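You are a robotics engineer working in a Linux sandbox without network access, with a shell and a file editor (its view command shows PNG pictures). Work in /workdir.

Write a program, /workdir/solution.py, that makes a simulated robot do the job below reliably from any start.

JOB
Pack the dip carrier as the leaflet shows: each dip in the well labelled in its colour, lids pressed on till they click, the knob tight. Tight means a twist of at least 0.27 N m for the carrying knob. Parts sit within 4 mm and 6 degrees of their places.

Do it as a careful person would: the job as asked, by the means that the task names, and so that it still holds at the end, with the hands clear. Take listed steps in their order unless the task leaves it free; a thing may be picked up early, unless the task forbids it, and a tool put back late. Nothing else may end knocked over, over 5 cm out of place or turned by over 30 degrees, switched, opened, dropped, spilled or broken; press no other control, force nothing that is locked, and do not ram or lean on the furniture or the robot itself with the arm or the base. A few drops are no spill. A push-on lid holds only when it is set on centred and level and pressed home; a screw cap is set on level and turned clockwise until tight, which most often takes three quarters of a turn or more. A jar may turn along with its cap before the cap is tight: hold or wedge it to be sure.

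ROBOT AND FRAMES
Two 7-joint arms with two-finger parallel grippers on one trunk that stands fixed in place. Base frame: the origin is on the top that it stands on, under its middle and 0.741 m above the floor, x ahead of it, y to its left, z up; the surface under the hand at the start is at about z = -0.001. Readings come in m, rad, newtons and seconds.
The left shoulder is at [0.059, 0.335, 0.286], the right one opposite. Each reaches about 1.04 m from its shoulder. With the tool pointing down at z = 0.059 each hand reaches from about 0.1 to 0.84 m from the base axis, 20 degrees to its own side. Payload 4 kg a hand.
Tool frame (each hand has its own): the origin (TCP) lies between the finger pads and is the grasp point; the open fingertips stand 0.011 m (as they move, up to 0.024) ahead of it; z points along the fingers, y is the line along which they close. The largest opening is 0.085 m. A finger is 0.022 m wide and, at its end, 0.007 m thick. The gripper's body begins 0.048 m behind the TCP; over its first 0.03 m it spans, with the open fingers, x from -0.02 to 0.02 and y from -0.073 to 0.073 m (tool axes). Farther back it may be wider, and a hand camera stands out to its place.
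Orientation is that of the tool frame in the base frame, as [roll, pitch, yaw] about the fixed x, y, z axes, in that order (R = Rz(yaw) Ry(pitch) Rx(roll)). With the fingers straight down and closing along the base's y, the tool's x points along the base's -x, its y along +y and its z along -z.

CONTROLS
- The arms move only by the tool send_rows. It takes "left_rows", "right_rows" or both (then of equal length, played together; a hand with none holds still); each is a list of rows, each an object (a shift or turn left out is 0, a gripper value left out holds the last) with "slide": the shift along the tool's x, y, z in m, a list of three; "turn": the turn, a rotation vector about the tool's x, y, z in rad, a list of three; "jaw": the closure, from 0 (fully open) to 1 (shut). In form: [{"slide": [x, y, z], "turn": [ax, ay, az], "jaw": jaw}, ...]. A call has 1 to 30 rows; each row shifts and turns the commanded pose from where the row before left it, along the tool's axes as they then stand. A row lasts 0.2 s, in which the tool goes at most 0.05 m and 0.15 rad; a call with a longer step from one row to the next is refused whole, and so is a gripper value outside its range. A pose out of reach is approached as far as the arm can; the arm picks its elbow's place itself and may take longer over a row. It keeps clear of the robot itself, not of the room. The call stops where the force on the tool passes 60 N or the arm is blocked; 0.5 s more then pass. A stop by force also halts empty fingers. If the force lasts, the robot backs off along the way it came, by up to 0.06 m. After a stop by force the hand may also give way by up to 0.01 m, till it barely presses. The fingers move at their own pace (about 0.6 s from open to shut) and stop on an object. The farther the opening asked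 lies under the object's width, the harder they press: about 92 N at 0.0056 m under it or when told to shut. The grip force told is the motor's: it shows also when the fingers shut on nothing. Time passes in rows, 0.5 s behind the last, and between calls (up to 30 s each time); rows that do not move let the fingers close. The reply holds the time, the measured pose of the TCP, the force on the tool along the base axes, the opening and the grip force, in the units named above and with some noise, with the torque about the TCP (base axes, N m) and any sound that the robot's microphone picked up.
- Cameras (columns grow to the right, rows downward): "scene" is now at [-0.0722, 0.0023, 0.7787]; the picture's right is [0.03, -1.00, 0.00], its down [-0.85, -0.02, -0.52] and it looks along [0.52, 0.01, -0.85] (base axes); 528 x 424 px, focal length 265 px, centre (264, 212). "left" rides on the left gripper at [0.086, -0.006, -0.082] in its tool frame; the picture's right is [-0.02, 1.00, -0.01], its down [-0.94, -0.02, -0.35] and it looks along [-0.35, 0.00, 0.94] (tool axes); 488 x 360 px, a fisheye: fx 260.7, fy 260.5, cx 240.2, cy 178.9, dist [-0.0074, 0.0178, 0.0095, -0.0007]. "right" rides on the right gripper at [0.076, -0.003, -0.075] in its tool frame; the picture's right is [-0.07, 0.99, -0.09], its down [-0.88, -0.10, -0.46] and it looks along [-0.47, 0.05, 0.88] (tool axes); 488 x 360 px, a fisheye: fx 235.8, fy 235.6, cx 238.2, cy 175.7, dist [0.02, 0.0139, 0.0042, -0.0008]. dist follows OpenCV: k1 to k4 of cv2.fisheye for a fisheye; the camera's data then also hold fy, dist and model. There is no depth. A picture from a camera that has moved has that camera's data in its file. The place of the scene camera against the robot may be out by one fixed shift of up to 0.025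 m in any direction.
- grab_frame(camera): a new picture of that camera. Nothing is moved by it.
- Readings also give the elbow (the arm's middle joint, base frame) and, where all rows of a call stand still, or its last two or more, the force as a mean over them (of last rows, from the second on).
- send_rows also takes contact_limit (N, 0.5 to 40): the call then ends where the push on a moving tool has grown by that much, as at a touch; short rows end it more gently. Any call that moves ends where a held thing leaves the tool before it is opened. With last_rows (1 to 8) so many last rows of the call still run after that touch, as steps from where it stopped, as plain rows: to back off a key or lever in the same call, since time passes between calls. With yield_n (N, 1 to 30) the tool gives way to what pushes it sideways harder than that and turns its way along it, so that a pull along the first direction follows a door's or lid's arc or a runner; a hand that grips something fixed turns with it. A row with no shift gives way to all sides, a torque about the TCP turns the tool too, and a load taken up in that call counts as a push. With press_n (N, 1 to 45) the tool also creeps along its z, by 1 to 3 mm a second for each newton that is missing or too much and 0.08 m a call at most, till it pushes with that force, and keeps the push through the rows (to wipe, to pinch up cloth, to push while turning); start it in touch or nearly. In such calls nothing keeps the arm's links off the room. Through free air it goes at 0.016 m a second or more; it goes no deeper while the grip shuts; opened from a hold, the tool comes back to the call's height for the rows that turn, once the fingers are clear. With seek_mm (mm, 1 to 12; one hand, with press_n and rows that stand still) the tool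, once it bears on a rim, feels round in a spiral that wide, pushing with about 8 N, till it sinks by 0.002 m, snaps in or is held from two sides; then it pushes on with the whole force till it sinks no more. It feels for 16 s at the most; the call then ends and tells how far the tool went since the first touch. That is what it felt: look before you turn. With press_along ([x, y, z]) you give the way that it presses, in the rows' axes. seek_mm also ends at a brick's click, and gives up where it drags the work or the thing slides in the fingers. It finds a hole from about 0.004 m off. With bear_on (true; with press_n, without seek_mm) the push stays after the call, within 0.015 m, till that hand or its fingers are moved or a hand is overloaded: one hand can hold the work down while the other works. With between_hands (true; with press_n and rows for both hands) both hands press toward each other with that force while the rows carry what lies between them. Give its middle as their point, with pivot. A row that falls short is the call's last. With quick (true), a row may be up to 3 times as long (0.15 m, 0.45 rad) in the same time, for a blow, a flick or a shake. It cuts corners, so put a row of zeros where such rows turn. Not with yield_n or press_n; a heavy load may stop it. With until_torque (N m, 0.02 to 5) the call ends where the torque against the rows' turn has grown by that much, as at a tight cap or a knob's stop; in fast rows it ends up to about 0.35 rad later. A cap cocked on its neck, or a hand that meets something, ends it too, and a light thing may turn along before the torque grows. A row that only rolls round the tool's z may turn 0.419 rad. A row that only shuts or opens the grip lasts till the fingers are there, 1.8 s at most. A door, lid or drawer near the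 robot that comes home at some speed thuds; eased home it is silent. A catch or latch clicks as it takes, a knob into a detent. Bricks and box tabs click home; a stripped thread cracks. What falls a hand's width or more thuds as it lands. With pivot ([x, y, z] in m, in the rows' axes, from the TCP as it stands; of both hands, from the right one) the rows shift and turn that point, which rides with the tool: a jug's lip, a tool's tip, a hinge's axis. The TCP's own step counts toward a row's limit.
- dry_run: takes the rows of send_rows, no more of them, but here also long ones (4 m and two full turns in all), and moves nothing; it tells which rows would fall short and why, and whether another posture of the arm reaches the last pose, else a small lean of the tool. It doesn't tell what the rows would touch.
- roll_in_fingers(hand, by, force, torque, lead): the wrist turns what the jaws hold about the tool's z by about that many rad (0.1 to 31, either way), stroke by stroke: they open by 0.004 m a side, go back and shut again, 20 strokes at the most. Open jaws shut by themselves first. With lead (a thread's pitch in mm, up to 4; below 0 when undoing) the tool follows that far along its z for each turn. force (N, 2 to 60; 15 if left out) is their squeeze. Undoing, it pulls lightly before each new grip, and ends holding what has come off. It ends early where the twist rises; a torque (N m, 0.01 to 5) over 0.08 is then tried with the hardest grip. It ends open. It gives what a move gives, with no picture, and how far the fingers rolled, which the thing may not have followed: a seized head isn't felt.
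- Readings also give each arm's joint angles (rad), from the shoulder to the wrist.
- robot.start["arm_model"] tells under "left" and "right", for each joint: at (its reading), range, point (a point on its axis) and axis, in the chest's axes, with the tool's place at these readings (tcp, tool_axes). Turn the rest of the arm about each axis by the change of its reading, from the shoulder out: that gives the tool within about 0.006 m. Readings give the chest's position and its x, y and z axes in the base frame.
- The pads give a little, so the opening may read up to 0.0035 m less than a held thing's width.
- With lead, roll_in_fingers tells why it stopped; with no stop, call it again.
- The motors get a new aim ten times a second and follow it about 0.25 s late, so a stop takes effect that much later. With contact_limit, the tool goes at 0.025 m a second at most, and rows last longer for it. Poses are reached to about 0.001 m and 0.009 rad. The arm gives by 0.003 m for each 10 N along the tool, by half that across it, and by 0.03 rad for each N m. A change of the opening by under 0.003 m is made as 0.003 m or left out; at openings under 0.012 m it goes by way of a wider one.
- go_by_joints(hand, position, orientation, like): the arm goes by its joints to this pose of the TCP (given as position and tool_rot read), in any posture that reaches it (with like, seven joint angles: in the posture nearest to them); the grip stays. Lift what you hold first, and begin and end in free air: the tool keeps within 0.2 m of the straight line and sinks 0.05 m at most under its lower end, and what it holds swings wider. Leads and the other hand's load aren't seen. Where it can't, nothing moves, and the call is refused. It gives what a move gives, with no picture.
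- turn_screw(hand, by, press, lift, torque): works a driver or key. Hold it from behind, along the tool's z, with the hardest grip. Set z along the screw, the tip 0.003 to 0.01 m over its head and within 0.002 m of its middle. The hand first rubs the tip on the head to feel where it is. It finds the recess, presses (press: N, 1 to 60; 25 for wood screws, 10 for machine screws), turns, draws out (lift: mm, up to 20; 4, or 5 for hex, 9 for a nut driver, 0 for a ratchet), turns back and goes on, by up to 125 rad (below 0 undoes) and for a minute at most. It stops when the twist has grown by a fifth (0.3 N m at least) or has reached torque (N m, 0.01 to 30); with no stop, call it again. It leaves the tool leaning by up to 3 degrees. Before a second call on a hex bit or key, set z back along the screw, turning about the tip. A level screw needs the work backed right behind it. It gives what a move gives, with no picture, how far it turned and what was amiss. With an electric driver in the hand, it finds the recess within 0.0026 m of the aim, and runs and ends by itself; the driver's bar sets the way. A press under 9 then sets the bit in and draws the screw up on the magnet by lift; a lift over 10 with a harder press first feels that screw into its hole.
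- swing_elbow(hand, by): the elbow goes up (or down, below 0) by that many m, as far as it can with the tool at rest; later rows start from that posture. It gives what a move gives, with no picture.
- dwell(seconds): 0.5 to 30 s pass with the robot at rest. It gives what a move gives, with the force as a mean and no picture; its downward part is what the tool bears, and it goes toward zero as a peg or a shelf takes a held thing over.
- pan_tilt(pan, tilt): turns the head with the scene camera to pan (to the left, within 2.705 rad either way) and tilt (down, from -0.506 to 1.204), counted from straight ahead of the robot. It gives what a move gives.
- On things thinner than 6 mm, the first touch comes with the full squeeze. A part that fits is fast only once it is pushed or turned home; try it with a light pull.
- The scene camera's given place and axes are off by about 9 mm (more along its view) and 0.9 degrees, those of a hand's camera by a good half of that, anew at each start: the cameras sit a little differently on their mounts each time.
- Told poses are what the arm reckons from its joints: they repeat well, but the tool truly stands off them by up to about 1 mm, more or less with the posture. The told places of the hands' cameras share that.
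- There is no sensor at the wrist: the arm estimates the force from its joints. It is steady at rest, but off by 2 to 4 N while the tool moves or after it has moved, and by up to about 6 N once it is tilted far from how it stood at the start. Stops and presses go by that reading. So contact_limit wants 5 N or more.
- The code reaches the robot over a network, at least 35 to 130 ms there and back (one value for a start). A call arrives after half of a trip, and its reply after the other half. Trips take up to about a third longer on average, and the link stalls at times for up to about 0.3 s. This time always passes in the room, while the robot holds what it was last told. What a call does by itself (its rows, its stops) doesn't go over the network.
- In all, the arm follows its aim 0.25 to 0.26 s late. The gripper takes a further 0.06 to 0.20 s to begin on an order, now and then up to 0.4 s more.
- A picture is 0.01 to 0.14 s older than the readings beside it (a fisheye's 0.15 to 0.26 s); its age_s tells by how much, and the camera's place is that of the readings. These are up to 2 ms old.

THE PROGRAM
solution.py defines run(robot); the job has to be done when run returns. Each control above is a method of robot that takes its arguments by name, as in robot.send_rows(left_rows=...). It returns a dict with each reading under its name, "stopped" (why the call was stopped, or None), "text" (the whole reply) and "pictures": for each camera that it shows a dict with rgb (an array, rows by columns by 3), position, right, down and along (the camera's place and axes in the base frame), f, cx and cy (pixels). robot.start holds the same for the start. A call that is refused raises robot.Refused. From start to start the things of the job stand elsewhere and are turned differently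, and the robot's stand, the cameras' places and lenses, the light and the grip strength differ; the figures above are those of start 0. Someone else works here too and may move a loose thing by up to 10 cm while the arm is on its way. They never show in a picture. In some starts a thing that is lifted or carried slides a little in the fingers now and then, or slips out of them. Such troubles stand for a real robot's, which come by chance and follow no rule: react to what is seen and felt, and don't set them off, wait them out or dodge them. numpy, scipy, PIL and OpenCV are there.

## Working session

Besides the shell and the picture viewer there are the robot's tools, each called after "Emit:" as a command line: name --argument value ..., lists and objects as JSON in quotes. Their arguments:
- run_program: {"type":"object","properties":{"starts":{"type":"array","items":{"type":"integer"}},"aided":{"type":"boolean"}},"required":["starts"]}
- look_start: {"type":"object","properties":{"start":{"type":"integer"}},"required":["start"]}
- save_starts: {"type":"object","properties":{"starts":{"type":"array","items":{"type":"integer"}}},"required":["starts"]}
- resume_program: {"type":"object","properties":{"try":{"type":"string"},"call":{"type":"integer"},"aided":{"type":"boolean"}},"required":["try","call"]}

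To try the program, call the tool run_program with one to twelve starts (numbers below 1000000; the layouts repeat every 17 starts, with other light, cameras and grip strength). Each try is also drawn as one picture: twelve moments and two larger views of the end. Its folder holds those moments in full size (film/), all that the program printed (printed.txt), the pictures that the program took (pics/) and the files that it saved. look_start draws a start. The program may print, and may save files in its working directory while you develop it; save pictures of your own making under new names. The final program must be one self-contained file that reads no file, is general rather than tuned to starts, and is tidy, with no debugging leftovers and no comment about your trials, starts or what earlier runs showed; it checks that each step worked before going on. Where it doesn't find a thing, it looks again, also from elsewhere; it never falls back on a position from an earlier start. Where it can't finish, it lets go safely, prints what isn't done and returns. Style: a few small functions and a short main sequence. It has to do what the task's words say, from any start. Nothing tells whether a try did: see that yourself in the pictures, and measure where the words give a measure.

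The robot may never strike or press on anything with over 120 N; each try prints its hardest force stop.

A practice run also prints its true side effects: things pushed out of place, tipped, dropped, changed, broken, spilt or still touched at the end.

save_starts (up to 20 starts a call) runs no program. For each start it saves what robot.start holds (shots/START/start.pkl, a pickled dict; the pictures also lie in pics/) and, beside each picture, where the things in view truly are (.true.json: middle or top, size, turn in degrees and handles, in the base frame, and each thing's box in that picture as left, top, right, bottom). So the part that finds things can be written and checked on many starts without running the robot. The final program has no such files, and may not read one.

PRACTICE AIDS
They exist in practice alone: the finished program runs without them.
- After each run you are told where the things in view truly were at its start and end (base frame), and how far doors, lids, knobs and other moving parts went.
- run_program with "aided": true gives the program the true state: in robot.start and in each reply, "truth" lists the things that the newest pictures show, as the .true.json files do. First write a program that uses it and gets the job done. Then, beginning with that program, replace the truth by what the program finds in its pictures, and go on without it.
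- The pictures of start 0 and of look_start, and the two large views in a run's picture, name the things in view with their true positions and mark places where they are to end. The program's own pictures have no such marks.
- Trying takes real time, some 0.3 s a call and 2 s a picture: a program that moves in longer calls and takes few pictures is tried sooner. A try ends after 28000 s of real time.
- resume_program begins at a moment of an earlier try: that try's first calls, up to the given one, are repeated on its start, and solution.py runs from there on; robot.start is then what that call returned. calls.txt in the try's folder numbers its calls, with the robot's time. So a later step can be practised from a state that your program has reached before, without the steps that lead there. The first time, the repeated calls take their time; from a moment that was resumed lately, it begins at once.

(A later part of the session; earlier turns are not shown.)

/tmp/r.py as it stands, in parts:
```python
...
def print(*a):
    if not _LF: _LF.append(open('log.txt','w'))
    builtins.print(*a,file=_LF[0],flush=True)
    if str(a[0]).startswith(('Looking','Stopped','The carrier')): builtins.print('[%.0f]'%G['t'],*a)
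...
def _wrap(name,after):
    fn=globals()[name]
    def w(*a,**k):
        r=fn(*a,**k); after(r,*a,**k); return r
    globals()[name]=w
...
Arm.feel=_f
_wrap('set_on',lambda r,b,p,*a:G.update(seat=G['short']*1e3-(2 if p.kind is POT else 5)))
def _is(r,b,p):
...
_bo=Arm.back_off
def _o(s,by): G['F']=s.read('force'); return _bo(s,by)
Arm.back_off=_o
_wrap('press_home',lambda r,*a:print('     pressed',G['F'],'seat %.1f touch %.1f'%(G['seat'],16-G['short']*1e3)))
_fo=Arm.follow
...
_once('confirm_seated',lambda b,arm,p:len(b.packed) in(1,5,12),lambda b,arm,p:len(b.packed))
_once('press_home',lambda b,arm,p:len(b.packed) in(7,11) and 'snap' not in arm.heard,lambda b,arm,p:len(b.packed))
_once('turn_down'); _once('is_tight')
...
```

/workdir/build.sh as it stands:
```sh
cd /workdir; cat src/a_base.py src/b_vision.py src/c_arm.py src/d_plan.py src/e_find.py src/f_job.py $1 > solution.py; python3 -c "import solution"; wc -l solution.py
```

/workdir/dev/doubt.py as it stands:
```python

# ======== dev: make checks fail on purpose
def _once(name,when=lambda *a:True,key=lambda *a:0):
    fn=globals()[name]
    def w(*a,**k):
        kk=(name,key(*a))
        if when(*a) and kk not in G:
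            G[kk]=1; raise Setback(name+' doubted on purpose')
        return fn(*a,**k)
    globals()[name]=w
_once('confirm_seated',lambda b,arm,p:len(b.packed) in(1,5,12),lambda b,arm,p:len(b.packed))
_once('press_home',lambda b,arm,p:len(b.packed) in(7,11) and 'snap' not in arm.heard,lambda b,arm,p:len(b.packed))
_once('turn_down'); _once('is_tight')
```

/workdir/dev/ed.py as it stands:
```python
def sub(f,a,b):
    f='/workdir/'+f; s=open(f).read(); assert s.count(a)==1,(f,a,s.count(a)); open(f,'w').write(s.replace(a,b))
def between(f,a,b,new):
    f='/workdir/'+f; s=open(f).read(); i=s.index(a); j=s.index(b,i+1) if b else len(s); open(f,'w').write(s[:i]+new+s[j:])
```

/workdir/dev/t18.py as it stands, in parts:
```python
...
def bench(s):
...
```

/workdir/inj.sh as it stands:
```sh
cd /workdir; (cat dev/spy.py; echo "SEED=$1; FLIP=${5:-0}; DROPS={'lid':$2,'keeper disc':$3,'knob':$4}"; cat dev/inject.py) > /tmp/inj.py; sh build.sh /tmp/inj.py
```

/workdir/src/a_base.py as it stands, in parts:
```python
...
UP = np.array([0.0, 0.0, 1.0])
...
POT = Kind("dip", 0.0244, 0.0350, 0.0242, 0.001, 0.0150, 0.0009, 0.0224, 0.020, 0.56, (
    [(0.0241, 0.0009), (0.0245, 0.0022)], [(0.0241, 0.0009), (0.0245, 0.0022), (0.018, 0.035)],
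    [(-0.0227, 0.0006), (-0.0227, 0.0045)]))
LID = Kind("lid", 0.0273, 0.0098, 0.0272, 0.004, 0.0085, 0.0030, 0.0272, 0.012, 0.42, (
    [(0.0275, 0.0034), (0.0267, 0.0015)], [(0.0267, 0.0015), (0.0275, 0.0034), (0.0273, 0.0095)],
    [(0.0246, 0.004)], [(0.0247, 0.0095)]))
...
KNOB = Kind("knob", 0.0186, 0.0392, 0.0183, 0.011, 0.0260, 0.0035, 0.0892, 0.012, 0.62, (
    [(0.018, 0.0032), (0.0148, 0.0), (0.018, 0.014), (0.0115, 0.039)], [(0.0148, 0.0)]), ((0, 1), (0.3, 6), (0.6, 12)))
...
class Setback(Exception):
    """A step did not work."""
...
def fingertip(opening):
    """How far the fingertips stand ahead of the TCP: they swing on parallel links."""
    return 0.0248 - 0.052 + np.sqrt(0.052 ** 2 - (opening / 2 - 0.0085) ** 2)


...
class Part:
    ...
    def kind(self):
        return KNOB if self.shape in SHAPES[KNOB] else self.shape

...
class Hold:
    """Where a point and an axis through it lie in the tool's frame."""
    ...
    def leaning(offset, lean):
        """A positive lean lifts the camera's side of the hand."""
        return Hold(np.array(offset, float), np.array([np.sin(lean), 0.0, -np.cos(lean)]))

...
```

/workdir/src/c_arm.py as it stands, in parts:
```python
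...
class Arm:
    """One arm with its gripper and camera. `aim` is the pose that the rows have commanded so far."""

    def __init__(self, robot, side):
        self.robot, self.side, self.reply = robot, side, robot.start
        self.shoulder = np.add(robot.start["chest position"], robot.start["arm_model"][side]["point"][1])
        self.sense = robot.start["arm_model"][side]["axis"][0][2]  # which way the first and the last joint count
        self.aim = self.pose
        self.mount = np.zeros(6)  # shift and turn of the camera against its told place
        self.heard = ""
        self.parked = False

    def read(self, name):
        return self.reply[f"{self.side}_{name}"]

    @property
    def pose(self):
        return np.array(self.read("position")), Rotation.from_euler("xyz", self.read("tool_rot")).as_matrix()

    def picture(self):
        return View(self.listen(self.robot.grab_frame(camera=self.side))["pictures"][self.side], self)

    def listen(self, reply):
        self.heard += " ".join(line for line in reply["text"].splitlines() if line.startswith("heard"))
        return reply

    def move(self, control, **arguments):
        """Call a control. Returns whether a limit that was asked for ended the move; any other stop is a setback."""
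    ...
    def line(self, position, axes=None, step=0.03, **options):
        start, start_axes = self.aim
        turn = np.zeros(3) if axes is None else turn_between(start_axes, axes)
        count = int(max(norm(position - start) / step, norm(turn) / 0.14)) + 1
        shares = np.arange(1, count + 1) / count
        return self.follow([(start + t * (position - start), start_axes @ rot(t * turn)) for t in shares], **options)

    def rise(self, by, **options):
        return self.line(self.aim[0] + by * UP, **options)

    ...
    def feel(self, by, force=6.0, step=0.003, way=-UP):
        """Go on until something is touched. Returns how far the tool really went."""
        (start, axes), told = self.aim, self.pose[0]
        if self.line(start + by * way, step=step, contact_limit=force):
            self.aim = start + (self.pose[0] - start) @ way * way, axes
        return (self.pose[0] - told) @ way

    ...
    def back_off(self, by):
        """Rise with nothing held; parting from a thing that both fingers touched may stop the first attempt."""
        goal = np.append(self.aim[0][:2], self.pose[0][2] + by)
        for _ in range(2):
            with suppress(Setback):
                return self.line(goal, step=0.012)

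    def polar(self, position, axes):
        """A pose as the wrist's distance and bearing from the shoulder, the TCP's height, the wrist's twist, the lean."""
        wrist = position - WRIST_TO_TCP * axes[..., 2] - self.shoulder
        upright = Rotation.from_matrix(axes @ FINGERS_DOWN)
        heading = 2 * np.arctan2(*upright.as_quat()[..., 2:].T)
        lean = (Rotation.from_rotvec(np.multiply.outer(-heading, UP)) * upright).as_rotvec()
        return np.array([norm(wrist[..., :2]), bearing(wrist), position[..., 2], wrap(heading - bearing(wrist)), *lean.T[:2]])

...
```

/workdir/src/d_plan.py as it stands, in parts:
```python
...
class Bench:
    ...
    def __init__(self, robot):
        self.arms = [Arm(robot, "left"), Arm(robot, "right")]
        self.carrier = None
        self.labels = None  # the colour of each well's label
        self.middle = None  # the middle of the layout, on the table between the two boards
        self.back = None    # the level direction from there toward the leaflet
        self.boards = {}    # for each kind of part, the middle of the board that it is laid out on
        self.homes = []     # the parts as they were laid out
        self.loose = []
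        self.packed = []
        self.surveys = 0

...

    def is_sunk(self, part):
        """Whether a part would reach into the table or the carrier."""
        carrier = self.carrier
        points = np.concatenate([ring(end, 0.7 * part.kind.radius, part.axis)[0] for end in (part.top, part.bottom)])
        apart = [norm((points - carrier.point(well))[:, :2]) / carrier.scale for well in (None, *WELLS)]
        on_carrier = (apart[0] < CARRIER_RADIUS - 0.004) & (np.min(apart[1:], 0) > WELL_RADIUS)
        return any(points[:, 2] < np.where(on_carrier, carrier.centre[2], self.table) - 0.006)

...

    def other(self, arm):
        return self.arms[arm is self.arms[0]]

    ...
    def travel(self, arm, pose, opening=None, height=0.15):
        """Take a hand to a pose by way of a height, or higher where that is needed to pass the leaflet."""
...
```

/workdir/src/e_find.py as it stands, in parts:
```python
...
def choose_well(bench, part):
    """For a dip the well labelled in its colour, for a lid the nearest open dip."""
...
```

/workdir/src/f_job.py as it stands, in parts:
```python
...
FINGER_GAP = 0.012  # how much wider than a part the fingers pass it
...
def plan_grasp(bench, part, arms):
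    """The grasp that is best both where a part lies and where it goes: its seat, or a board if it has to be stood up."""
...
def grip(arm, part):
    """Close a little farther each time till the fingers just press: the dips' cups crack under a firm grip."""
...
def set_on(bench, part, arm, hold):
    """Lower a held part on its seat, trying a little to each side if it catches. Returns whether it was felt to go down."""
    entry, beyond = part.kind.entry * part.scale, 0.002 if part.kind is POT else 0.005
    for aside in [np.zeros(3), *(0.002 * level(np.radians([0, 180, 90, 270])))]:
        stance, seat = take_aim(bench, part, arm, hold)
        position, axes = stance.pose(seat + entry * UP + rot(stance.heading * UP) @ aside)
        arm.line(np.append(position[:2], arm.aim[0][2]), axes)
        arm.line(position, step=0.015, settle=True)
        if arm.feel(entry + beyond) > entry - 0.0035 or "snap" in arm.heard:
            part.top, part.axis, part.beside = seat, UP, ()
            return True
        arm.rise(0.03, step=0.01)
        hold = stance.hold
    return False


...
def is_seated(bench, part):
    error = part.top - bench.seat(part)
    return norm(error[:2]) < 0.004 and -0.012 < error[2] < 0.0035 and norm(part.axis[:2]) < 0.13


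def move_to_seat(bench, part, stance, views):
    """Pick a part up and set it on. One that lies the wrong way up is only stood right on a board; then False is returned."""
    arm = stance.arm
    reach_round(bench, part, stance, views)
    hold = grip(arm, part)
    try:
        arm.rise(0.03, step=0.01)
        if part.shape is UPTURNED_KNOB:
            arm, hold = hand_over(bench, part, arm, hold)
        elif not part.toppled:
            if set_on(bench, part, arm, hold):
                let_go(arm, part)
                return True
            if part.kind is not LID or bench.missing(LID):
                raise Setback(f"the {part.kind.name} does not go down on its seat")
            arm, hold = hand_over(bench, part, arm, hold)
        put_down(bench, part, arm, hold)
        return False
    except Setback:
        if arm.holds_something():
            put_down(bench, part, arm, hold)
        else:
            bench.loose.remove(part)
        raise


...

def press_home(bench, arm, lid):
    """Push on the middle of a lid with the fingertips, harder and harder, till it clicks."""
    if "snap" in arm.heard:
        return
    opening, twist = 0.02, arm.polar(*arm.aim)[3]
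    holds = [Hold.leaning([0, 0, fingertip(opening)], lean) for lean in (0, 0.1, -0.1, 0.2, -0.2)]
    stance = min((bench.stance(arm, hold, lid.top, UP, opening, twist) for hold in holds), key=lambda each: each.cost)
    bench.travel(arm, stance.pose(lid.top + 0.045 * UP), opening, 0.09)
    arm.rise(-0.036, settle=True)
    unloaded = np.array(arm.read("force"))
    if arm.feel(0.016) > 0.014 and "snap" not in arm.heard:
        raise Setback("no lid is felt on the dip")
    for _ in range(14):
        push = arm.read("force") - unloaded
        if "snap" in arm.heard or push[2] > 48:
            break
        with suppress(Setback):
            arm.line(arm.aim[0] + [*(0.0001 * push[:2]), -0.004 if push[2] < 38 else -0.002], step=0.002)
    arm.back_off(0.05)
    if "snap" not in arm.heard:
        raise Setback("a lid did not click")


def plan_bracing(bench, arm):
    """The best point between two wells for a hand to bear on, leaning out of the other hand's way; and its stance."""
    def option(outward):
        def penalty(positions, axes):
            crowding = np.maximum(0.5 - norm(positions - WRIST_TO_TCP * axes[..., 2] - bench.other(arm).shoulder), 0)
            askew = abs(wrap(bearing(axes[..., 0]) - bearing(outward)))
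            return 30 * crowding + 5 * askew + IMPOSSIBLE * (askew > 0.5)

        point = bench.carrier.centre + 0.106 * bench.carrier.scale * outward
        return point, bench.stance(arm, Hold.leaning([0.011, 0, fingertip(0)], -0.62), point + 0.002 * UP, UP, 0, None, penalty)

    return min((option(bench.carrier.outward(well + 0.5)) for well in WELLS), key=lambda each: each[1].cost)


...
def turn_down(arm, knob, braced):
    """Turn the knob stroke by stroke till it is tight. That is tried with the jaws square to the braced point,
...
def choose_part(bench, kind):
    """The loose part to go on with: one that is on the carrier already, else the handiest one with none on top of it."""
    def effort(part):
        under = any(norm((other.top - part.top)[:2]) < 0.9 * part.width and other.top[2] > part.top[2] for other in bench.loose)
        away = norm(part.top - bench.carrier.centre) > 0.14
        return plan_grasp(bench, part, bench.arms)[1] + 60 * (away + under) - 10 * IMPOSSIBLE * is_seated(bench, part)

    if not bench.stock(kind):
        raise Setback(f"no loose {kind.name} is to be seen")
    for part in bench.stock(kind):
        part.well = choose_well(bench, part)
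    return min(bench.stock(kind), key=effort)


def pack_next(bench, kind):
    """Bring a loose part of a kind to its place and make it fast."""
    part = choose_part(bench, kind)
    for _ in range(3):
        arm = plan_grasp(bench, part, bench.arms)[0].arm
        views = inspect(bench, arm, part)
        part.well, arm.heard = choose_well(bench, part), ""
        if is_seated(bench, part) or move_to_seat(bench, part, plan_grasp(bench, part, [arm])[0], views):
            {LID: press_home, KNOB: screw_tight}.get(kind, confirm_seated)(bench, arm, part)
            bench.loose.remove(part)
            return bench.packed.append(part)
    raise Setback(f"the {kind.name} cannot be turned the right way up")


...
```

Emit:
resume_program --try "044_start1006" --call 678 --aided true

```text
start 1006: the program ran to its end; ended at 1151 s after 28 calls; force stops 0; side effects: none; picture: runs/054_start1006/film.png
truly, at the start (base frame, m): dip carrier middle [0.347, 0.028, 0.029], turned -86.0 degrees; barbecue dip middle [0.196, 0.415, 0.018], turned 4.0 degrees; garlic dip middle [0.415, 0.388, 0.018], turned 89.0 degrees; chili dip middle [0.254, 0.239, 0.018], turned 54.0 degrees; mustard dip middle [0.2, 0.301, 0.018], turned 146.0 degrees; herb dip middle [0.321, 0.223, 0.018], turned 103.0 degrees; curry dip middle [0.31, 0.317, 0.018], turned -47.0 degrees; keeper disc middle [0.408, 0.264, 0.008], turned -127.0 degrees; dip lid middle [0.48, -0.305, 0.005], turned 138.0 degrees; dip lid middle [0.461, -0.198, 0.005], turned 110.0 degrees; dip lid middle [0.29, -0.385, 0.005], turned 15.0 degrees; dip lid middle [0.367, -0.201, 0.005], turned 16.0 degrees; dip lid middle [0.337, -0.299, 0.005], turned -45.0 degrees; dip lid middle [0.437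, -0.372, 0.005], turned -7.0 degrees; carrying knob middle [0.257, -0.223, 0.02], turned 139.0 degrees; dip lid board middle [0.386, -0.269, -0.005], turned -83.0 degrees
truly, at the end (base frame, m): dip carrier middle [0.348, 0.028, 0.029], turned -86.0 degrees; barbecue dip middle [0.277, 0.022, 0.014], turned -131.0 degrees; garlic dip middle [0.317, -0.037, 0.014], turned 13.0 degrees; chili dip middle [0.389, -0.031, 0.014], turned 39.0 degrees; mustard dip middle [0.42, 0.033, 0.014], turned 92.0 degrees; herb dip middle [0.38, 0.092, 0.014], turned 66.0 degrees; curry dip middle [0.309, 0.088, 0.014], turned -86.0 degrees; keeper disc middle [0.348, 0.028, 0.045], turned -120.0 degrees; dip lid middle [0.42, 0.033, 0.031], turned -154.0 degrees; dip lid middle [0.309, 0.088, 0.031], turned 125.0 degrees; dip lid middle [0.277, 0.022, 0.031], turned 142.0 degrees; dip lid middle [0.38, 0.092, 0.031], turned -14.0 degrees; dip lid middle [0.317, -0.037, 0.031], turned -50.0 degrees; dip lid middle [0.389, -0.031, 0.031], turned 45.0 degrees; carrying knob middle [0.348, 0.028, 0.073], turned 144.0 degrees; dip lid board middle [0.386, -0.269, -0.005], turned -83.0 degrees
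0 0.0674 [1.9, -0.1, 0.3] 29.1 [] [('dip', [0.318, -0.037, 0.015], [-0.004, 0.033], 13.0), ('lid', [0.318, -0.037, 0.033], [0.027, 0.039], -50.0)]
1 0.0651 [1.3, -1.0, 0.0] 29.5 [] [('dip', [0.318, -0.037, 0.015], [-0.004, 0.033], 13.0), ('lid', [0.318, -0.037, 0.033], [0.027, 0.039], -50.0)]
2 0.0633 [1.3, -0.2, 0.4] 28.5 [] [('dip', [0.318, -0.037, 0.015], [-0.004, 0.033], 13.0), ('lid', [0.318, -0.037, 0.033], [0.027, 0.039], -50.0)]
3 0.0614 [0.2, 0.1, -0.5] 26.0 [] [('dip', [0.318, -0.037, 0.014], [-0.004, 0.033], 13.0), ('lid', [0.318, -0.037, 0.032], [0.027, 0.038], -50.0)]
4 0.0611 [-0.4, 0.8, 2.7] 26.1 [] [('dip', [0.318, -0.037, 0.014], [-0.004, 0.032], 13.0), ('lid', [0.318, -0.037, 0.032], [0.027, 0.037], -50.0)]
5 0.0609 [-0.7, 1.4, 7.0] 25.9 [] [('dip', [0.318, -0.037, 0.014], [-0.004, 0.032], 13.0), ('lid', [0.318, -0.037, 0.032], [0.027, 0.037], -50.0)]
6 0.0608 [-0.7, 1.5, 9.0] 25.6 [] [('dip', [0.318, -0.037, 0.014], [-0.004, 0.032], 13.0), ('lid', [0.318, -0.038, 0.032], [0.027, 0.037], -50.0)]
7 0.0599 [-0.6, 2.4, 10.6] 25.9 ['heard: snap'] [('dip', [0.318, -0.037, 0.014], [-0.004, 0.032], 13.0), ('lid', [0.318, -0.037, 0.031], [0.026, 0.036], -50.0)]
8 0.0598 [-1.3, 3.1, 14.6] 25.8 [] [('dip', [0.318, -0.037, 0.014], [-0.004, 0.032], 13.0), ('lid', [0.318, -0.037, 0.031], [0.026, 0.036], -50.0)]
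9 0.0597 [-2.0, 4.1, 18.8] 26.1 [] [('dip', [0.318, -0.037, 0.014], [-0.004, 0.032], 13.0), ('lid', [0.318, -0.038, 0.031], [0.026, 0.036], -50.0)]
10 0.0597 [-2.7, 5.2, 22.9] 25.6 [] [('dip', [0.318, -0.038, 0.014], [-0.004, 0.032], 13.0), ('lid', [0.318, -0.038, 0.031], [0.026, 0.036], -50.0)]
11 0.0596 [-3.5, 6.3, 27.1] 25.9 [] [('dip', [0.318, -0.038, 0.014], [-0.004, 0.032], 13.0), ('lid', [0.318, -0.038, 0.031], [0.026, 0.036], -50.0)]
up 0.1454 [-1.1, 1.2, -3.0] 28.7 [] [('dip', [0.317, -0.037, 0.014], [-0.003, 0.032], 13.0), ('lid', [0.317, -0.037, 0.031], [0.026, 0.036], -50.0)]
```

```bash
cd /workdir && cat > dev/probe5.py <<'EOF'

LAST=[None]
def show(robot, r, tag, s, always=True):
    T = [t for t in robot.grab_frame(camera=s).get("truth") or [] if abs(t["centre"][0] - 0.318) + abs(t["centre"][1] + 0.037) < 0.02 or not always and t["name"][-4:] in("disc","knob")]
    H=[l[:40] for l in r["text"].splitlines() if l.startswith(("heard", "stopped"))]
    print(tag, r[s+"_position"][2], r[s+"_force"][2], H, [(t["name"][-3:], t["foot_top_z"], t["yaw"]) for t in T])
def run(robot):
    t=robot.start["time_s"]
    if t<600:
        show(robot, robot.send_rows(right_rows=[{"slide": [0, 0, 0.002]}]*6), "in", "right")
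        for i in range(3):
            show(robot, robot.send_rows(right_rows=[{"slide": [0, 0, 0.0015]}]*2), i, "right")
        show(robot, robot.send_rows(right_rows=[{"slide": [0, 0, -0.026]}, {}, {}]), "up", "right")
    else:
        def send(**k):
            r=robot.send_rows(**k)
            if 'until_torque' in k or 'heard' in r['text']: show(robot,r,r['time_s'],'left',False)
            return r
        class R:
            start=robot.start; Refused=robot.Refused; send_rows=send; grab_frame=robot.grab_frame
        arm,helper=Arm(R,"left"),Arm(R,"right"); knob=Part(KNOB,1.0185,np.array([0.348,0.028,0.099]))
        arm.rise(-0.013,opening=knob.width+FINGER_GAP,settle=True); arm.feel(0.032,7,0.005)
        turn_down(arm,knob,helper.aim[0]); show(robot,arm.reply,'end','left',False)
EOF
sh build.sh dev/probe5.py
```

```text
1440 solution.py
```

Emit:
resume_program --try "044_start1006" --call 369 --aided true

```text
start 1006: the program ran to its end; ended at 577 s after 10 calls; force stops 0; side effects: the hand isn't clear of dips lid4; picture: runs/055_start1006/film.png
truly, at the start (base frame, m): dip carrier middle [0.347, 0.028, 0.029], turned -86.0 degrees; barbecue dip middle [0.196, 0.415, 0.018], turned 4.0 degrees; garlic dip middle [0.415, 0.388, 0.018], turned 89.0 degrees; chili dip middle [0.254, 0.239, 0.018], turned 54.0 degrees; mustard dip middle [0.2, 0.301, 0.018], turned 146.0 degrees; herb dip middle [0.321, 0.223, 0.018], turned 103.0 degrees; curry dip middle [0.31, 0.317, 0.018], turned -47.0 degrees; keeper disc middle [0.408, 0.264, 0.008], turned -127.0 degrees; dip lid middle [0.48, -0.305, 0.005], turned 138.0 degrees; dip lid middle [0.461, -0.198, 0.005], turned 110.0 degrees; dip lid middle [0.29, -0.385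, 0.005], turned 15.0 degrees; dip lid middle [0.367, -0.201, 0.005], turned 16.0 degrees; dip lid middle [0.337, -0.299, 0.005], turned -45.0 degrees; dip lid middle [0.437, -0.372, 0.005], turned -7.0 degrees; carrying knob middle [0.257, -0.223, 0.02], turned 139.0 degrees; dip lid board middle [0.386, -0.269, -0.005], turned -83.0 degrees
truly, at the end (base frame, m): dip carrier middle [0.347, 0.028, 0.029], turned -86.0 degrees; barbecue dip middle [0.276, 0.023, 0.014], turned -131.0 degrees; garlic dip middle [0.317, -0.038, 0.014], turned 14.0 degrees; chili dip middle [0.388, -0.031, 0.014], turned 39.0 degrees; mustard dip middle [0.42, 0.033, 0.014], turned 93.0 degrees; herb dip middle [0.379, 0.093, 0.014], turned 65.0 degrees; curry dip middle [0.308, 0.087, 0.014], turned -84.0 degrees; keeper disc middle [0.408, 0.264, 0.008], turned -127.0 degrees; dip lid middle [0.48, -0.305, 0.005], turned 138.0 degrees; dip lid middle [0.461, -0.198, 0.005], turned 110.0 degrees; dip lid middle [0.29, -0.385, 0.005], turned 15.0 degrees; dip lid middle [0.367, -0.201, 0.005], turned 16.0 degrees; dip lid middle [0.317, -0.038, 0.031], turned -52.0 degrees; dip lid middle [0.388, -0.031, 0.031], turned 45.0 degrees; carrying knob middle [0.257, -0.223, 0.02], turned 139.0 degrees; dip lid board middle [0.386, -0.269, -0.005], turned -83.0 degrees
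in 0.0607 5.5 [] [('dip', [-0.004, 0.032], 14.0), ('lid', [0.027, 0.037], -52.0)]
0 0.0605 10.0 [] [('dip', [-0.004, 0.032], 14.0), ('lid', [0.027, 0.037], -52.0)]
1 0.0595 14.8 ['heard: snap'] [('dip', [-0.004, 0.032], 14.0), ('lid', [0.026, 0.036], -52.0)]
2 0.0593 21.7 [] [('dip', [-0.004, 0.032], 14.0), ('lid', [0.026, 0.036], -52.0)]
up 0.0762 -1.0 [] [('dip', [-0.003, 0.032], 14.0), ('lid', [0.026, 0.036], -52.0)]
```

Emit:
resume_program --try "044_start1006" --call 576 --aided true

```text
start 1006: the program ran to its end; ended at 1061 s after 63 calls; force stops 0; side effects: dips carrier is still touched; picture: runs/056_start1006/film.png
truly, at the start (base frame, m): dip carrier middle [0.347, 0.028, 0.029], turned -86.0 degrees; barbecue dip middle [0.196, 0.415, 0.018], turned 4.0 degrees; garlic dip middle [0.415, 0.388, 0.018], turned 89.0 degrees; chili dip middle [0.254, 0.239, 0.018], turned 54.0 degrees; mustard dip middle [0.2, 0.301, 0.018], turned 146.0 degrees; herb dip middle [0.321, 0.223, 0.018], turned 103.0 degrees; curry dip middle [0.31, 0.317, 0.018], turned -47.0 degrees; keeper disc middle [0.408, 0.264, 0.008], turned -127.0 degrees; dip lid middle [0.48, -0.305, 0.005], turned 138.0 degrees; dip lid middle [0.461, -0.198, 0.005], turned 110.0 degrees; dip lid middle [0.29, -0.385, 0.005], turned 15.0 degrees; dip lid middle [0.367, -0.201, 0.005], turned 16.0 degrees; dip lid middle [0.337, -0.299, 0.005], turned -45.0 degrees; dip lid middle [0.437, -0.372, 0.005], turned -7.0 degrees; carrying knob middle [0.257, -0.223, 0.02], turned 139.0 degrees; dip lid board middle [0.386, -0.269, -0.005], turned -83.0 degrees
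truly, at the end (base frame, m): dip carrier middle [0.348, 0.028, 0.029], turned -86.0 degrees; barbecue dip middle [0.277, 0.022, 0.014], turned -131.0 degrees; garlic dip middle [0.318, -0.037, 0.015], turned 13.0 degrees; chili dip middle [0.389, -0.031, 0.014], turned 39.0 degrees; mustard dip middle [0.42, 0.033, 0.014], turned 92.0 degrees; herb dip middle [0.38, 0.092, 0.014], turned 66.0 degrees; curry dip middle [0.309, 0.088, 0.014], turned -86.0 degrees; keeper disc middle [0.348, 0.028, 0.045], turned -120.0 degrees; dip lid middle [0.42, 0.033, 0.031], turned -154.0 degrees; dip lid middle [0.309, 0.088, 0.031], turned 125.0 degrees; dip lid middle [0.277, 0.022, 0.031], turned 142.0 degrees; dip lid middle [0.38, 0.092, 0.031], turned -14.0 degrees; dip lid middle [0.318, -0.037, 0.033], turned -52.0 degrees; dip lid middle [0.389, -0.031, 0.031], turned 45.0 degrees; carrying knob middle [0.348, 0.028, 0.073], turned 146.0 degrees; dip lid board middle [0.386, -0.269, -0.005], turned -83.0 degrees
918.2 0.0992 -1.5 [] [('dip', [-0.004, 0.032], 14.0), ('isc', [0.037, 0.053], -120.0), ('lid', [0.027, 0.037], -52.0), ('nob', [0.059, 0.098], -67.0)]
934.5 0.0985 -1.9 [] [('dip', [-0.004, 0.032], 14.0), ('isc', [0.037, 0.053], -120.0), ('lid', [0.027, 0.037], -52.0), ('nob', [0.058, 0.098], 64.0)]
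953.1 0.0975 -0.3 [] [('dip', [-0.004, 0.032], 14.0), ('isc', [0.037, 0.053], -120.0), ('lid', [0.027, 0.037], -52.0), ('nob', [0.057, 0.097], -165.0)]
970.9 0.0963 -2.3 [] [('dip', [-0.004, 0.032], 14.0), ('isc', [0.037, 0.053], -120.0), ('lid', [0.027, 0.037], -52.0), ('nob', [0.056, 0.096], -34.0)]
990.0 0.096 0.6 [] [('dip', [-0.004, 0.032], 14.0), ('isc', [0.037, 0.053], -120.0), ('lid', [0.027, 0.037], -52.0), ('nob', [0.055, 0.095], 97.0)]
1007.9 0.0947 -3.9 [] [('dip', [-0.004, 0.032], 14.0), ('isc', [0.037, 0.053], -120.0), ('lid', [0.027, 0.037], -52.0), ('nob', [0.055, 0.094], -132.0)]
1025.8 0.0942 -3.1 [] [('dip', [-0.004, 0.032], 14.0), ('isc', [0.037, 0.053], -120.0), ('lid', [0.027, 0.037], -52.0), ('nob', [0.054, 0.094], -1.0)]
1043.7 0.0934 -1.0 ['stopped in row 27 (left hand): the torqu'] [('dip', [-0.004, 0.032], 14.0), ('isc', [0.037, 0.053], -120.0), ('lid', [0.027, 0.038], -52.0), ('nob', [0.053, 0.093], 156.0)]
end 0.0936 -1.3 [] [('dip', [-0.004, 0.033], 13.0), ('isc', [0.037, 0.053], -120.0), ('lid', [0.027, 0.038], -52.0), ('nob', [0.053, 0.093], 146.0)]
```

```bash
cd /workdir && grep -h "press_home" runs/0[2-4]*/log.txt | grep -v back_off | sed 's/^ *\[[0-9]* s call [0-9]*\]//; s/row [0-9]*/row N/' | cut -c1-220 | sort | uniq -c | sort -rn | head; grep -h pressed runs/0[2-4]*/log.txt | sed 's/.*seat //' | awk '{print int($1*2+100)/2-50}' | sort -n | uniq -c | tr '\n' ';'; python3 - <<'EOF'
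exec(open('/workdir/dev/ed.py').read())
sub('src/c_arm.py','''    def __init__(self, robot, side):
        self.robot, self.side, self.reply = robot, side, robot.start
''','''    def __init__(self, robot, side, heard):
        self.robot, self.side, self.heard, self.reply = robot, side, heard, robot.start
''')
sub('src/c_arm.py','''        self.heard = ""
''','')
sub('src/c_arm.py','''        self.heard += " ".join(line for line in reply["text"].splitlines() if line.startswith("heard"))
''','''        self.heard.extend(line for line in reply["text"].splitlines() if line.startswith("heard"))
''')
sub('src/d_plan.py','''        self.arms = [Arm(robot, "left"), Arm(robot, "right")]
''','''        self.heard = []     # the sounds since a part was last picked up or made fast
        self.arms = [Arm(robot, side, self.heard) for side in ("left", "right")]
''')
sub('src/d_plan.py','''    def is_sunk(self, part):''','''    @property
    def clicked(self):
        return any("snap" in sound for sound in self.heard)

    def is_sunk(self, part):''')
sub('src/f_job.py','''    entry, beyond = part.kind.entry * part.scale, 0.002 if part.kind is POT else 0.005
''','''    entry = part.kind.entry * part.scale
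    beyond, force = {POT: (0.002, 6), LID: (0.004, 20)}.get(part.kind, (0.005, 6))
''')
sub('src/f_job.py','''        if arm.feel(entry + beyond) > entry - 0.0035 or "snap" in arm.heard:
''','''        if arm.feel(entry + beyond, force) > entry - 0.0035 or bench.clicked:
''')
between('src/f_job.py','def press_home(','def plan_bracing(','''def press_home(bench, arm, lid):
    """Push on the middle of a lid with the fingertips, harder and harder, till it clicks.
    The push must not let up meanwhile: a mere tap can make a lid click without taking it all the way down."""
    if bench.clicked:
        return
    opening, twist = 0.02, arm.polar(*arm.aim)[3]
    holds = [Hold.leaning([0, 0, fingertip(opening)], lean) for lean in (0, 0.1, -0.1, 0.2, -0.2)]
    stance = min((bench.stance(arm, hold, lid.top, UP, opening, twist) for hold in holds), key=lambda each: each.cost)
    bench.travel(arm, stance.pose(lid.top + 0.045 * UP), opening, 0.09)
    arm.rise(-0.039, step=0.015, settle=True)
    unloaded, over_dip = np.array(arm.read("force")), arm.pose[0][2] - 0.011
    for _ in range(20):
        push = arm.read("force") - unloaded
        if bench.clicked or push[2] > 48 or arm.pose[0][2] < over_dip:
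            break
        with suppress(Setback):
            arm.line(arm.aim[0] + [*(0.0001 * push[:2]), -0.004 if push[2] < 38 else -0.002], step=0.002)
    arm.back_off(0.05)
    if not bench.clicked:
        raise Setback("a lid did not click")


''')
sub('src/f_job.py','''    hold = grip(arm, part)
    try:
''','''    hold = grip(arm, part)
    bench.heard.clear()
    try:
''')
sub('src/f_job.py','''        part.well, arm.heard = choose_well(bench, part), ""
        if is_seated(bench, part) or move_to_seat(bench, part, plan_grasp(bench, part, [arm])[0], views):
            {LID: press_home, KNOB: screw_tight}.get(kind, confirm_seated)(bench, arm, part)
            bench.loose.remove(part)
            return bench.packed.append(part)
''','''        part.well = choose_well(bench, part)
        in_place = is_seated(bench, part) and (kind is not LID or bench.clicked)
        if in_place or move_to_seat(bench, part, plan_grasp(bench, part, [arm])[0], views):
            {LID: press_home, KNOB: screw_tight}.get(kind, confirm_seated)(bench, arm, part)
            return bench.note_packed(part)
''')
sub('src/d_plan.py','''    def other(self, arm):''','''    def note_packed(self, part):
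        self.loose.remove(part)
        self.packed.append(part)
        self.heard.clear()

    def other(self, arm):''')
sub('dev/spy.py',"G['short']*1e3-(2 if p.kind is POT else 5)","G['short']*1e3-{POT:2,LID:4}.get(p.kind,5),sF=a[0].read('force')[2],sc=b.clicked")
sub('dev/spy.py',"def _o(s,by): G['F']=s.read('force'); return _bo(s,by)","def _o(s,by): G['F']=s.read('force'); G['z']=s.pose[0][2]; return _bo(s,by)")
sub('dev/spy.py',"_wrap('press_home',lambda r,*a:print('     pressed',G['F'],'seat %.1f touch %.1f'%(G['seat'],16-G['short']*1e3)))",
"_wrap('press_home',lambda r,b,arm,lid:print('     pressed',G['F'],'seat %.1f F %.1f early %d depth %.1f'%(G['seat'],G['sF'],G['sc'],(lid.top[2]+0.0248-G['z'])*1e3)))")
sub('dev/doubt.py',"'snap' not in arm.heard","not b.clicked")
EOF
grep -n "heard" src/*.py; cat > dev/doubt2.py <<'EOF'

_ph=press_home
def press_home(b,arm,lid):
    if not b.clicked and G.setdefault('dp',0)<1 and len(b.packed)>8:
        G['dp']+=1; raise Setback('press doubted on purpose')
    return _ph(b,arm,lid)
EOF
cat dev/spy.py dev/doubt2.py > /tmp/r.py; sh build.sh /tmp/r.py
```

```text
      3 Looking again, since press_home doubted on purpose.
      1 -2.5;      3 -2;      4 -1.5;      4 -1;      5 -0.5;     66 0;     13 0.5;     11 1;      5 1.5;      3 2;      3 2.5;      1 3;src/c_arm.py:6:    def __init__(self, robot, side, heard):
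src/c_arm.py:7:        self.robot, self.side, self.heard, self.reply = robot, side, heard, robot.start
src/c_arm.py:25:        self.heard.extend(line for line in reply["text"].splitlines() if line.startswith("heard"))
src/d_plan.py:21:        self.heard = []     # the sounds since a part was last picked up or made fast
src/d_plan.py:22:        self.arms = [Arm(robot, side, self.heard) for side in ("left", "right")]
src/d_plan.py:39:        return any("snap" in sound for sound in self.heard)
src/d_plan.py:74:        self.heard.clear()
src/f_job.py:159:    bench.heard.clear()
1541 solution.py
```

Emit:
run_program --starts '[1006,1002,1008,1004]' --aided true

```text
start 1006: the program ran to its end; ended at 1176 s after 702 calls; force stops 0; side effects: none; picture: runs/057_start1006/film.png
truly, at the start (base frame, m): dip carrier middle [0.347, 0.028, 0.029], turned -86.0 degrees; barbecue dip middle [0.196, 0.415, 0.018], turned 4.0 degrees; garlic dip middle [0.415, 0.388, 0.018], turned 89.0 degrees; chili dip middle [0.254, 0.239, 0.018], turned 54.0 degrees; mustard dip middle [0.2, 0.301, 0.018], turned 146.0 degrees; herb dip middle [0.321, 0.223, 0.018], turned 103.0 degrees; curry dip middle [0.31, 0.317, 0.018], turned -47.0 degrees; keeper disc middle [0.408, 0.264, 0.008], turned -127.0 degrees; dip lid middle [0.48, -0.305, 0.005], turned 138.0 degrees; dip lid middle [0.461, -0.198, 0.005], turned 110.0 degrees; dip lid middle [0.29, -0.385, 0.005], turned 15.0 degrees; dip lid middle [0.367, -0.201, 0.005], turned 16.0 degrees; dip lid middle [0.337, -0.299, 0.005], turned -45.0 degrees; dip lid middle [0.437, -0.372, 0.005], turned -7.0 degrees; carrying knob middle [0.257, -0.223, 0.02], turned 139.0 degrees; dip lid board middle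 [0.386, -0.269, -0.005], turned -83.0 degrees
truly, at the end (base frame, m): dip carrier middle [0.349, 0.028, 0.029], turned -86.0 degrees; barbecue dip middle [0.278, 0.023, 0.014], turned -131.0 degrees; garlic dip middle [0.318, -0.037, 0.014], turned 22.0 degrees; chili dip middle [0.39, -0.031, 0.014], turned 38.0 degrees; mustard dip middle [0.421, 0.033, 0.014], turned 93.0 degrees; herb dip middle [0.38, 0.092, 0.014], turned 65.0 degrees; curry dip middle [0.308, 0.088, 0.014], turned -93.0 degrees; keeper disc middle [0.349, 0.028, 0.045], turned -120.0 degrees; dip lid middle [0.421, 0.033, 0.031], turned -161.0 degrees; dip lid middle [0.38, 0.092, 0.031], turned 36.0 degrees; dip lid middle [0.308, 0.088, 0.031], turned 1.0 degrees; dip lid middle [0.39, -0.031, 0.031], turned 16.0 degrees; dip lid middle [0.318, -0.037, 0.031], turned -52.0 degrees; dip lid middle [0.278, 0.023, 0.031], turned 82.0 degrees; carrying knob middle [0.349, 0.028, 0.073], turned 148.0 degrees; dip leaflet middle [0.609, 0.051, 0.123], turned -84.0 degrees
[578] Looking again, since press doubted on purpose.
[702] Looking again, since a lid did not click.
[1173] The carrier is packed and its knob is tight.

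start 1002: the program ran to its end; ended at 1237 s after 777 calls; force stops 0; side effects: none; picture: runs/057_start1002/film.png
truly, at the start (base frame, m): dip carrier middle [0.328, -0.062, 0.035], turned 5.0 degrees; barbecue dip middle [0.473, 0.304, 0.026], turned -158.0 degrees; garlic dip middle [0.326, 0.158, 0.026], turned 23.0 degrees; chili dip middle [0.265, 0.156, 0.026], turned -171.0 degrees; mustard dip middle [0.284, 0.255, 0.026], turned -21.0 degrees; herb dip middle [0.3, 0.339, 0.027], turned -68.0 degrees; curry dip middle [0.346, 0.34, 0.026], turned 167.0 degrees; keeper disc middle [0.438, 0.149, 0.017], turned -134.0 degrees; dip lid middle [0.405, -0.279, 0.014], turned 152.0 degrees; dip lid middle [0.198, -0.299, 0.014], turned 96.0 degrees; dip lid middle [0.197, -0.433, 0.011], turned -175.0 degrees; dip lid middle [0.329, -0.226, 0.014], turned -3.0 degrees; dip lid middle [0.37, -0.459, 0.011], turned -145.0 degrees; dip lid middle [0.29, -0.458, 0.01], turned -8.0 degrees; carrying knob middle [0.378, -0.395, 0.028], turned 168.0 degrees; dip leaflet middle [0.59, -0.078, 0.132], turned -97.0 degrees
truly, at the end (base frame, m): dip carrier middle [0.329, -0.062, 0.035], turned 4.0 degrees; barbecue dip middle [0.335, -0.129, 0.022], turned 148.0 degrees; garlic dip middle [0.39, -0.091, 0.022], turned 48.0 degrees; chili dip middle [0.384, -0.025, 0.022], turned 143.0 degrees; mustard dip middle [0.324, 0.004, 0.022], turned -80.0 degrees; herb dip middle [0.269, -0.034, 0.022], turned -129.0 degrees; curry dip middle [0.275, -0.1, 0.022], turned 152.0 degrees; keeper disc middle [0.329, -0.062, 0.05], turned -179.0 degrees; dip lid middle [0.39, -0.091, 0.037], turned 115.0 degrees; dip lid middle [0.324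, 0.004, 0.037], turned 103.0 degrees; dip lid middle [0.384, -0.025, 0.037], turned 70.0 degrees; dip lid middle [0.335, -0.129, 0.037], turned -10.0 degrees; dip lid middle [0.275, -0.1, 0.037], turned 67.0 degrees; dip lid middle [0.269, -0.034, 0.037], turned 132.0 degrees; carrying knob middle [0.329, -0.062, 0.076], turned -93.0 degrees; dip leaflet middle [0.59, -0.078, 0.132], turned -97.0 degrees
[584] Looking again, since press doubted on purpose.
[712] Looking again, since stopped in row 9 (right hand): the held thing left the tool; the commanded pose is now the measured one.
[1235] The carrier is packed and its knob is tight.

start 1008: the program ran to its end; ended at 1201 s after 729 calls; force stops 0; side effects: none; picture: runs/057_start1008/film.png
truly, at the start (base frame, m): dip carrier middle [0.415, 0.02, 0.033], turned -89.0 degrees; barbecue dip middle [0.426, 0.191, 0.02], turned -68.0 degrees; garlic dip middle [0.324, 0.424, 0.015], turned 26.0 degrees; chili dip middle [0.418, 0.336, 0.02], turned 157.0 degrees; mustard dip middle [0.35, 0.228, 0.02], turned 35.0 degrees; herb dip middle [0.338, 0.297, 0.02], turned 65.0 degrees; curry dip middle [0.498, 0.341, 0.02], turned 49.0 degrees; keeper disc middle [0.53, 0.216, 0.01], turned 164.0 degrees; dip lid middle [0.285, -0.166, 0.005], turned 35.0 degrees; dip lid middle [0.317, -0.267, 0.007], turned -75.0 degrees; dip lid middle [0.254, -0.346, 0.003], turned -19.0 degrees; dip lid middle [0.409, -0.202, 0.007], turned 155.0 degrees; dip lid middle [0.452, -0.29, 0.007], turned 154.0 degrees; dip lid middle [0.544, -0.266, 0.005], turned 54.0 degrees; carrying knob middle [0.473, -0.412, 0.013], turned 168.0 degrees; dip pot board middle [0.457, 0.287, -0.003], turned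 -96.0 degrees
truly, at the end (base frame, m): dip carrier middle [0.344, 0.014, 0.033], turned -89.0 degrees; barbecue dip middle [0.266, 0.012, 0.018], turned -99.0 degrees; garlic dip middle [0.306, -0.052, 0.018], turned -12.0 degrees; chili dip middle [0.383, -0.052, 0.018], turned 104.0 degrees; mustard dip middle [0.42, 0.014, 0.018], turned 58.0 degrees; herb dip middle [0.381, 0.08, 0.018], turned 42.0 degrees; curry dip middle [0.304, 0.081, 0.018], turned -11.0 degrees; keeper disc middle [0.344, 0.014, 0.05], turned -106.0 degrees; dip lid middle [0.42, 0.014, 0.036], turned 108.0 degrees; dip lid middle [0.266, 0.012, 0.036], turned 30.0 degrees; dip lid middle [0.304, 0.081, 0.036], turned 34.0 degrees; dip lid middle [0.306, -0.052, 0.036], turned 133.0 degrees; dip lid middle [0.383, -0.052, 0.036], turned -154.0 degrees; dip lid middle [0.381, 0.08, 0.036], turned 23.0 degrees; carrying knob middle [0.344, 0.014, 0.08], turned -147.0 degrees; dip lid board middle [0.41, -0.266, -0.003], turned -95.0 degrees
[610] Looking again, since press doubted on purpose.
[1198] The carrier is packed and its knob is tight.

start 1004: the program ran to its end; ended at 1028 s after 622 calls; force stops 0; side effects: none; picture: runs/057_start1004/film.png
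truly, at the start (base frame, m): dip carrier middle [0.413, 0.116, 0.029], turned -109.0 degrees; barbecue dip middle [0.536, 0.465, 0.02], turned -132.0 degrees; garlic dip middle [0.328, 0.47, 0.02], turned -82.0 degrees; chili dip middle [0.344, 0.298, 0.02], turned 71.0 degrees; mustard dip middle [0.398, 0.274, 0.02], turned -147.0 degrees; herb dip middle [0.349, 0.386, 0.02], turned -165.0 degrees; curry dip middle [0.436, 0.438, 0.02], turned 149.0 degrees; keeper disc middle [0.53, 0.317, 0.01], turned 170.0 degrees; dip lid middle [0.293, -0.093, 0.008], turned 78.0 degrees; dip lid middle [0.494, -0.26, 0.008], turned 22.0 degrees; dip lid middle [0.298, -0.222, 0.008], turned -157.0 degrees; dip lid middle [0.403, -0.082, 0.008], turned -137.0 degrees; dip lid middle [0.414, -0.18, 0.008], turned 122.0 degrees; dip lid middle [0.363, -0.249, 0.008], turned 21.0 degrees; carrying knob middle [0.484, -0.187, 0.022], turned -102.0 degrees; dip lid board middle [0.401, -0.187, -0.002], turned -95.0 degrees
truly, at the end (base frame, m): dip carrier middle [0.412, 0.114, 0.029], turned -109.0 degrees; barbecue dip middle [0.349, 0.137, 0.016], turned -176.0 degrees; garlic dip middle [0.362, 0.07, 0.016], turned -128.0 degrees; chili dip middle [0.426, 0.048, 0.016], turned 41.0 degrees; mustard dip middle [0.477, 0.092, 0.016], turned 176.0 degrees; herb dip middle [0.464, 0.159, 0.016], turned 159.0 degrees; curry dip middle [0.4, 0.18, 0.016], turned 91.0 degrees; keeper disc middle [0.413, 0.115, 0.045], turned 87.0 degrees; dip lid middle [0.362, 0.07, 0.032], turned 100.0 degrees; dip lid middle [0.464, 0.159, 0.032], turned 91.0 degrees; dip lid middle [0.4, 0.18, 0.032], turned -155.0 degrees; dip lid middle [0.426, 0.048, 0.032], turned -93.0 degrees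; dip lid middle [0.477, 0.092, 0.032], turned 152.0 degrees; dip lid middle [0.349, 0.137, 0.032], turned 66.0 degrees; carrying knob middle [0.412, 0.114, 0.071], turned 110.0 degrees; dip leaflet middle [0.663, 0.066, 0.126], turned -95.0 degrees
[543] Looking again, since press doubted on purpose.
[1026] The carrier is packed and its knob is tight.
```

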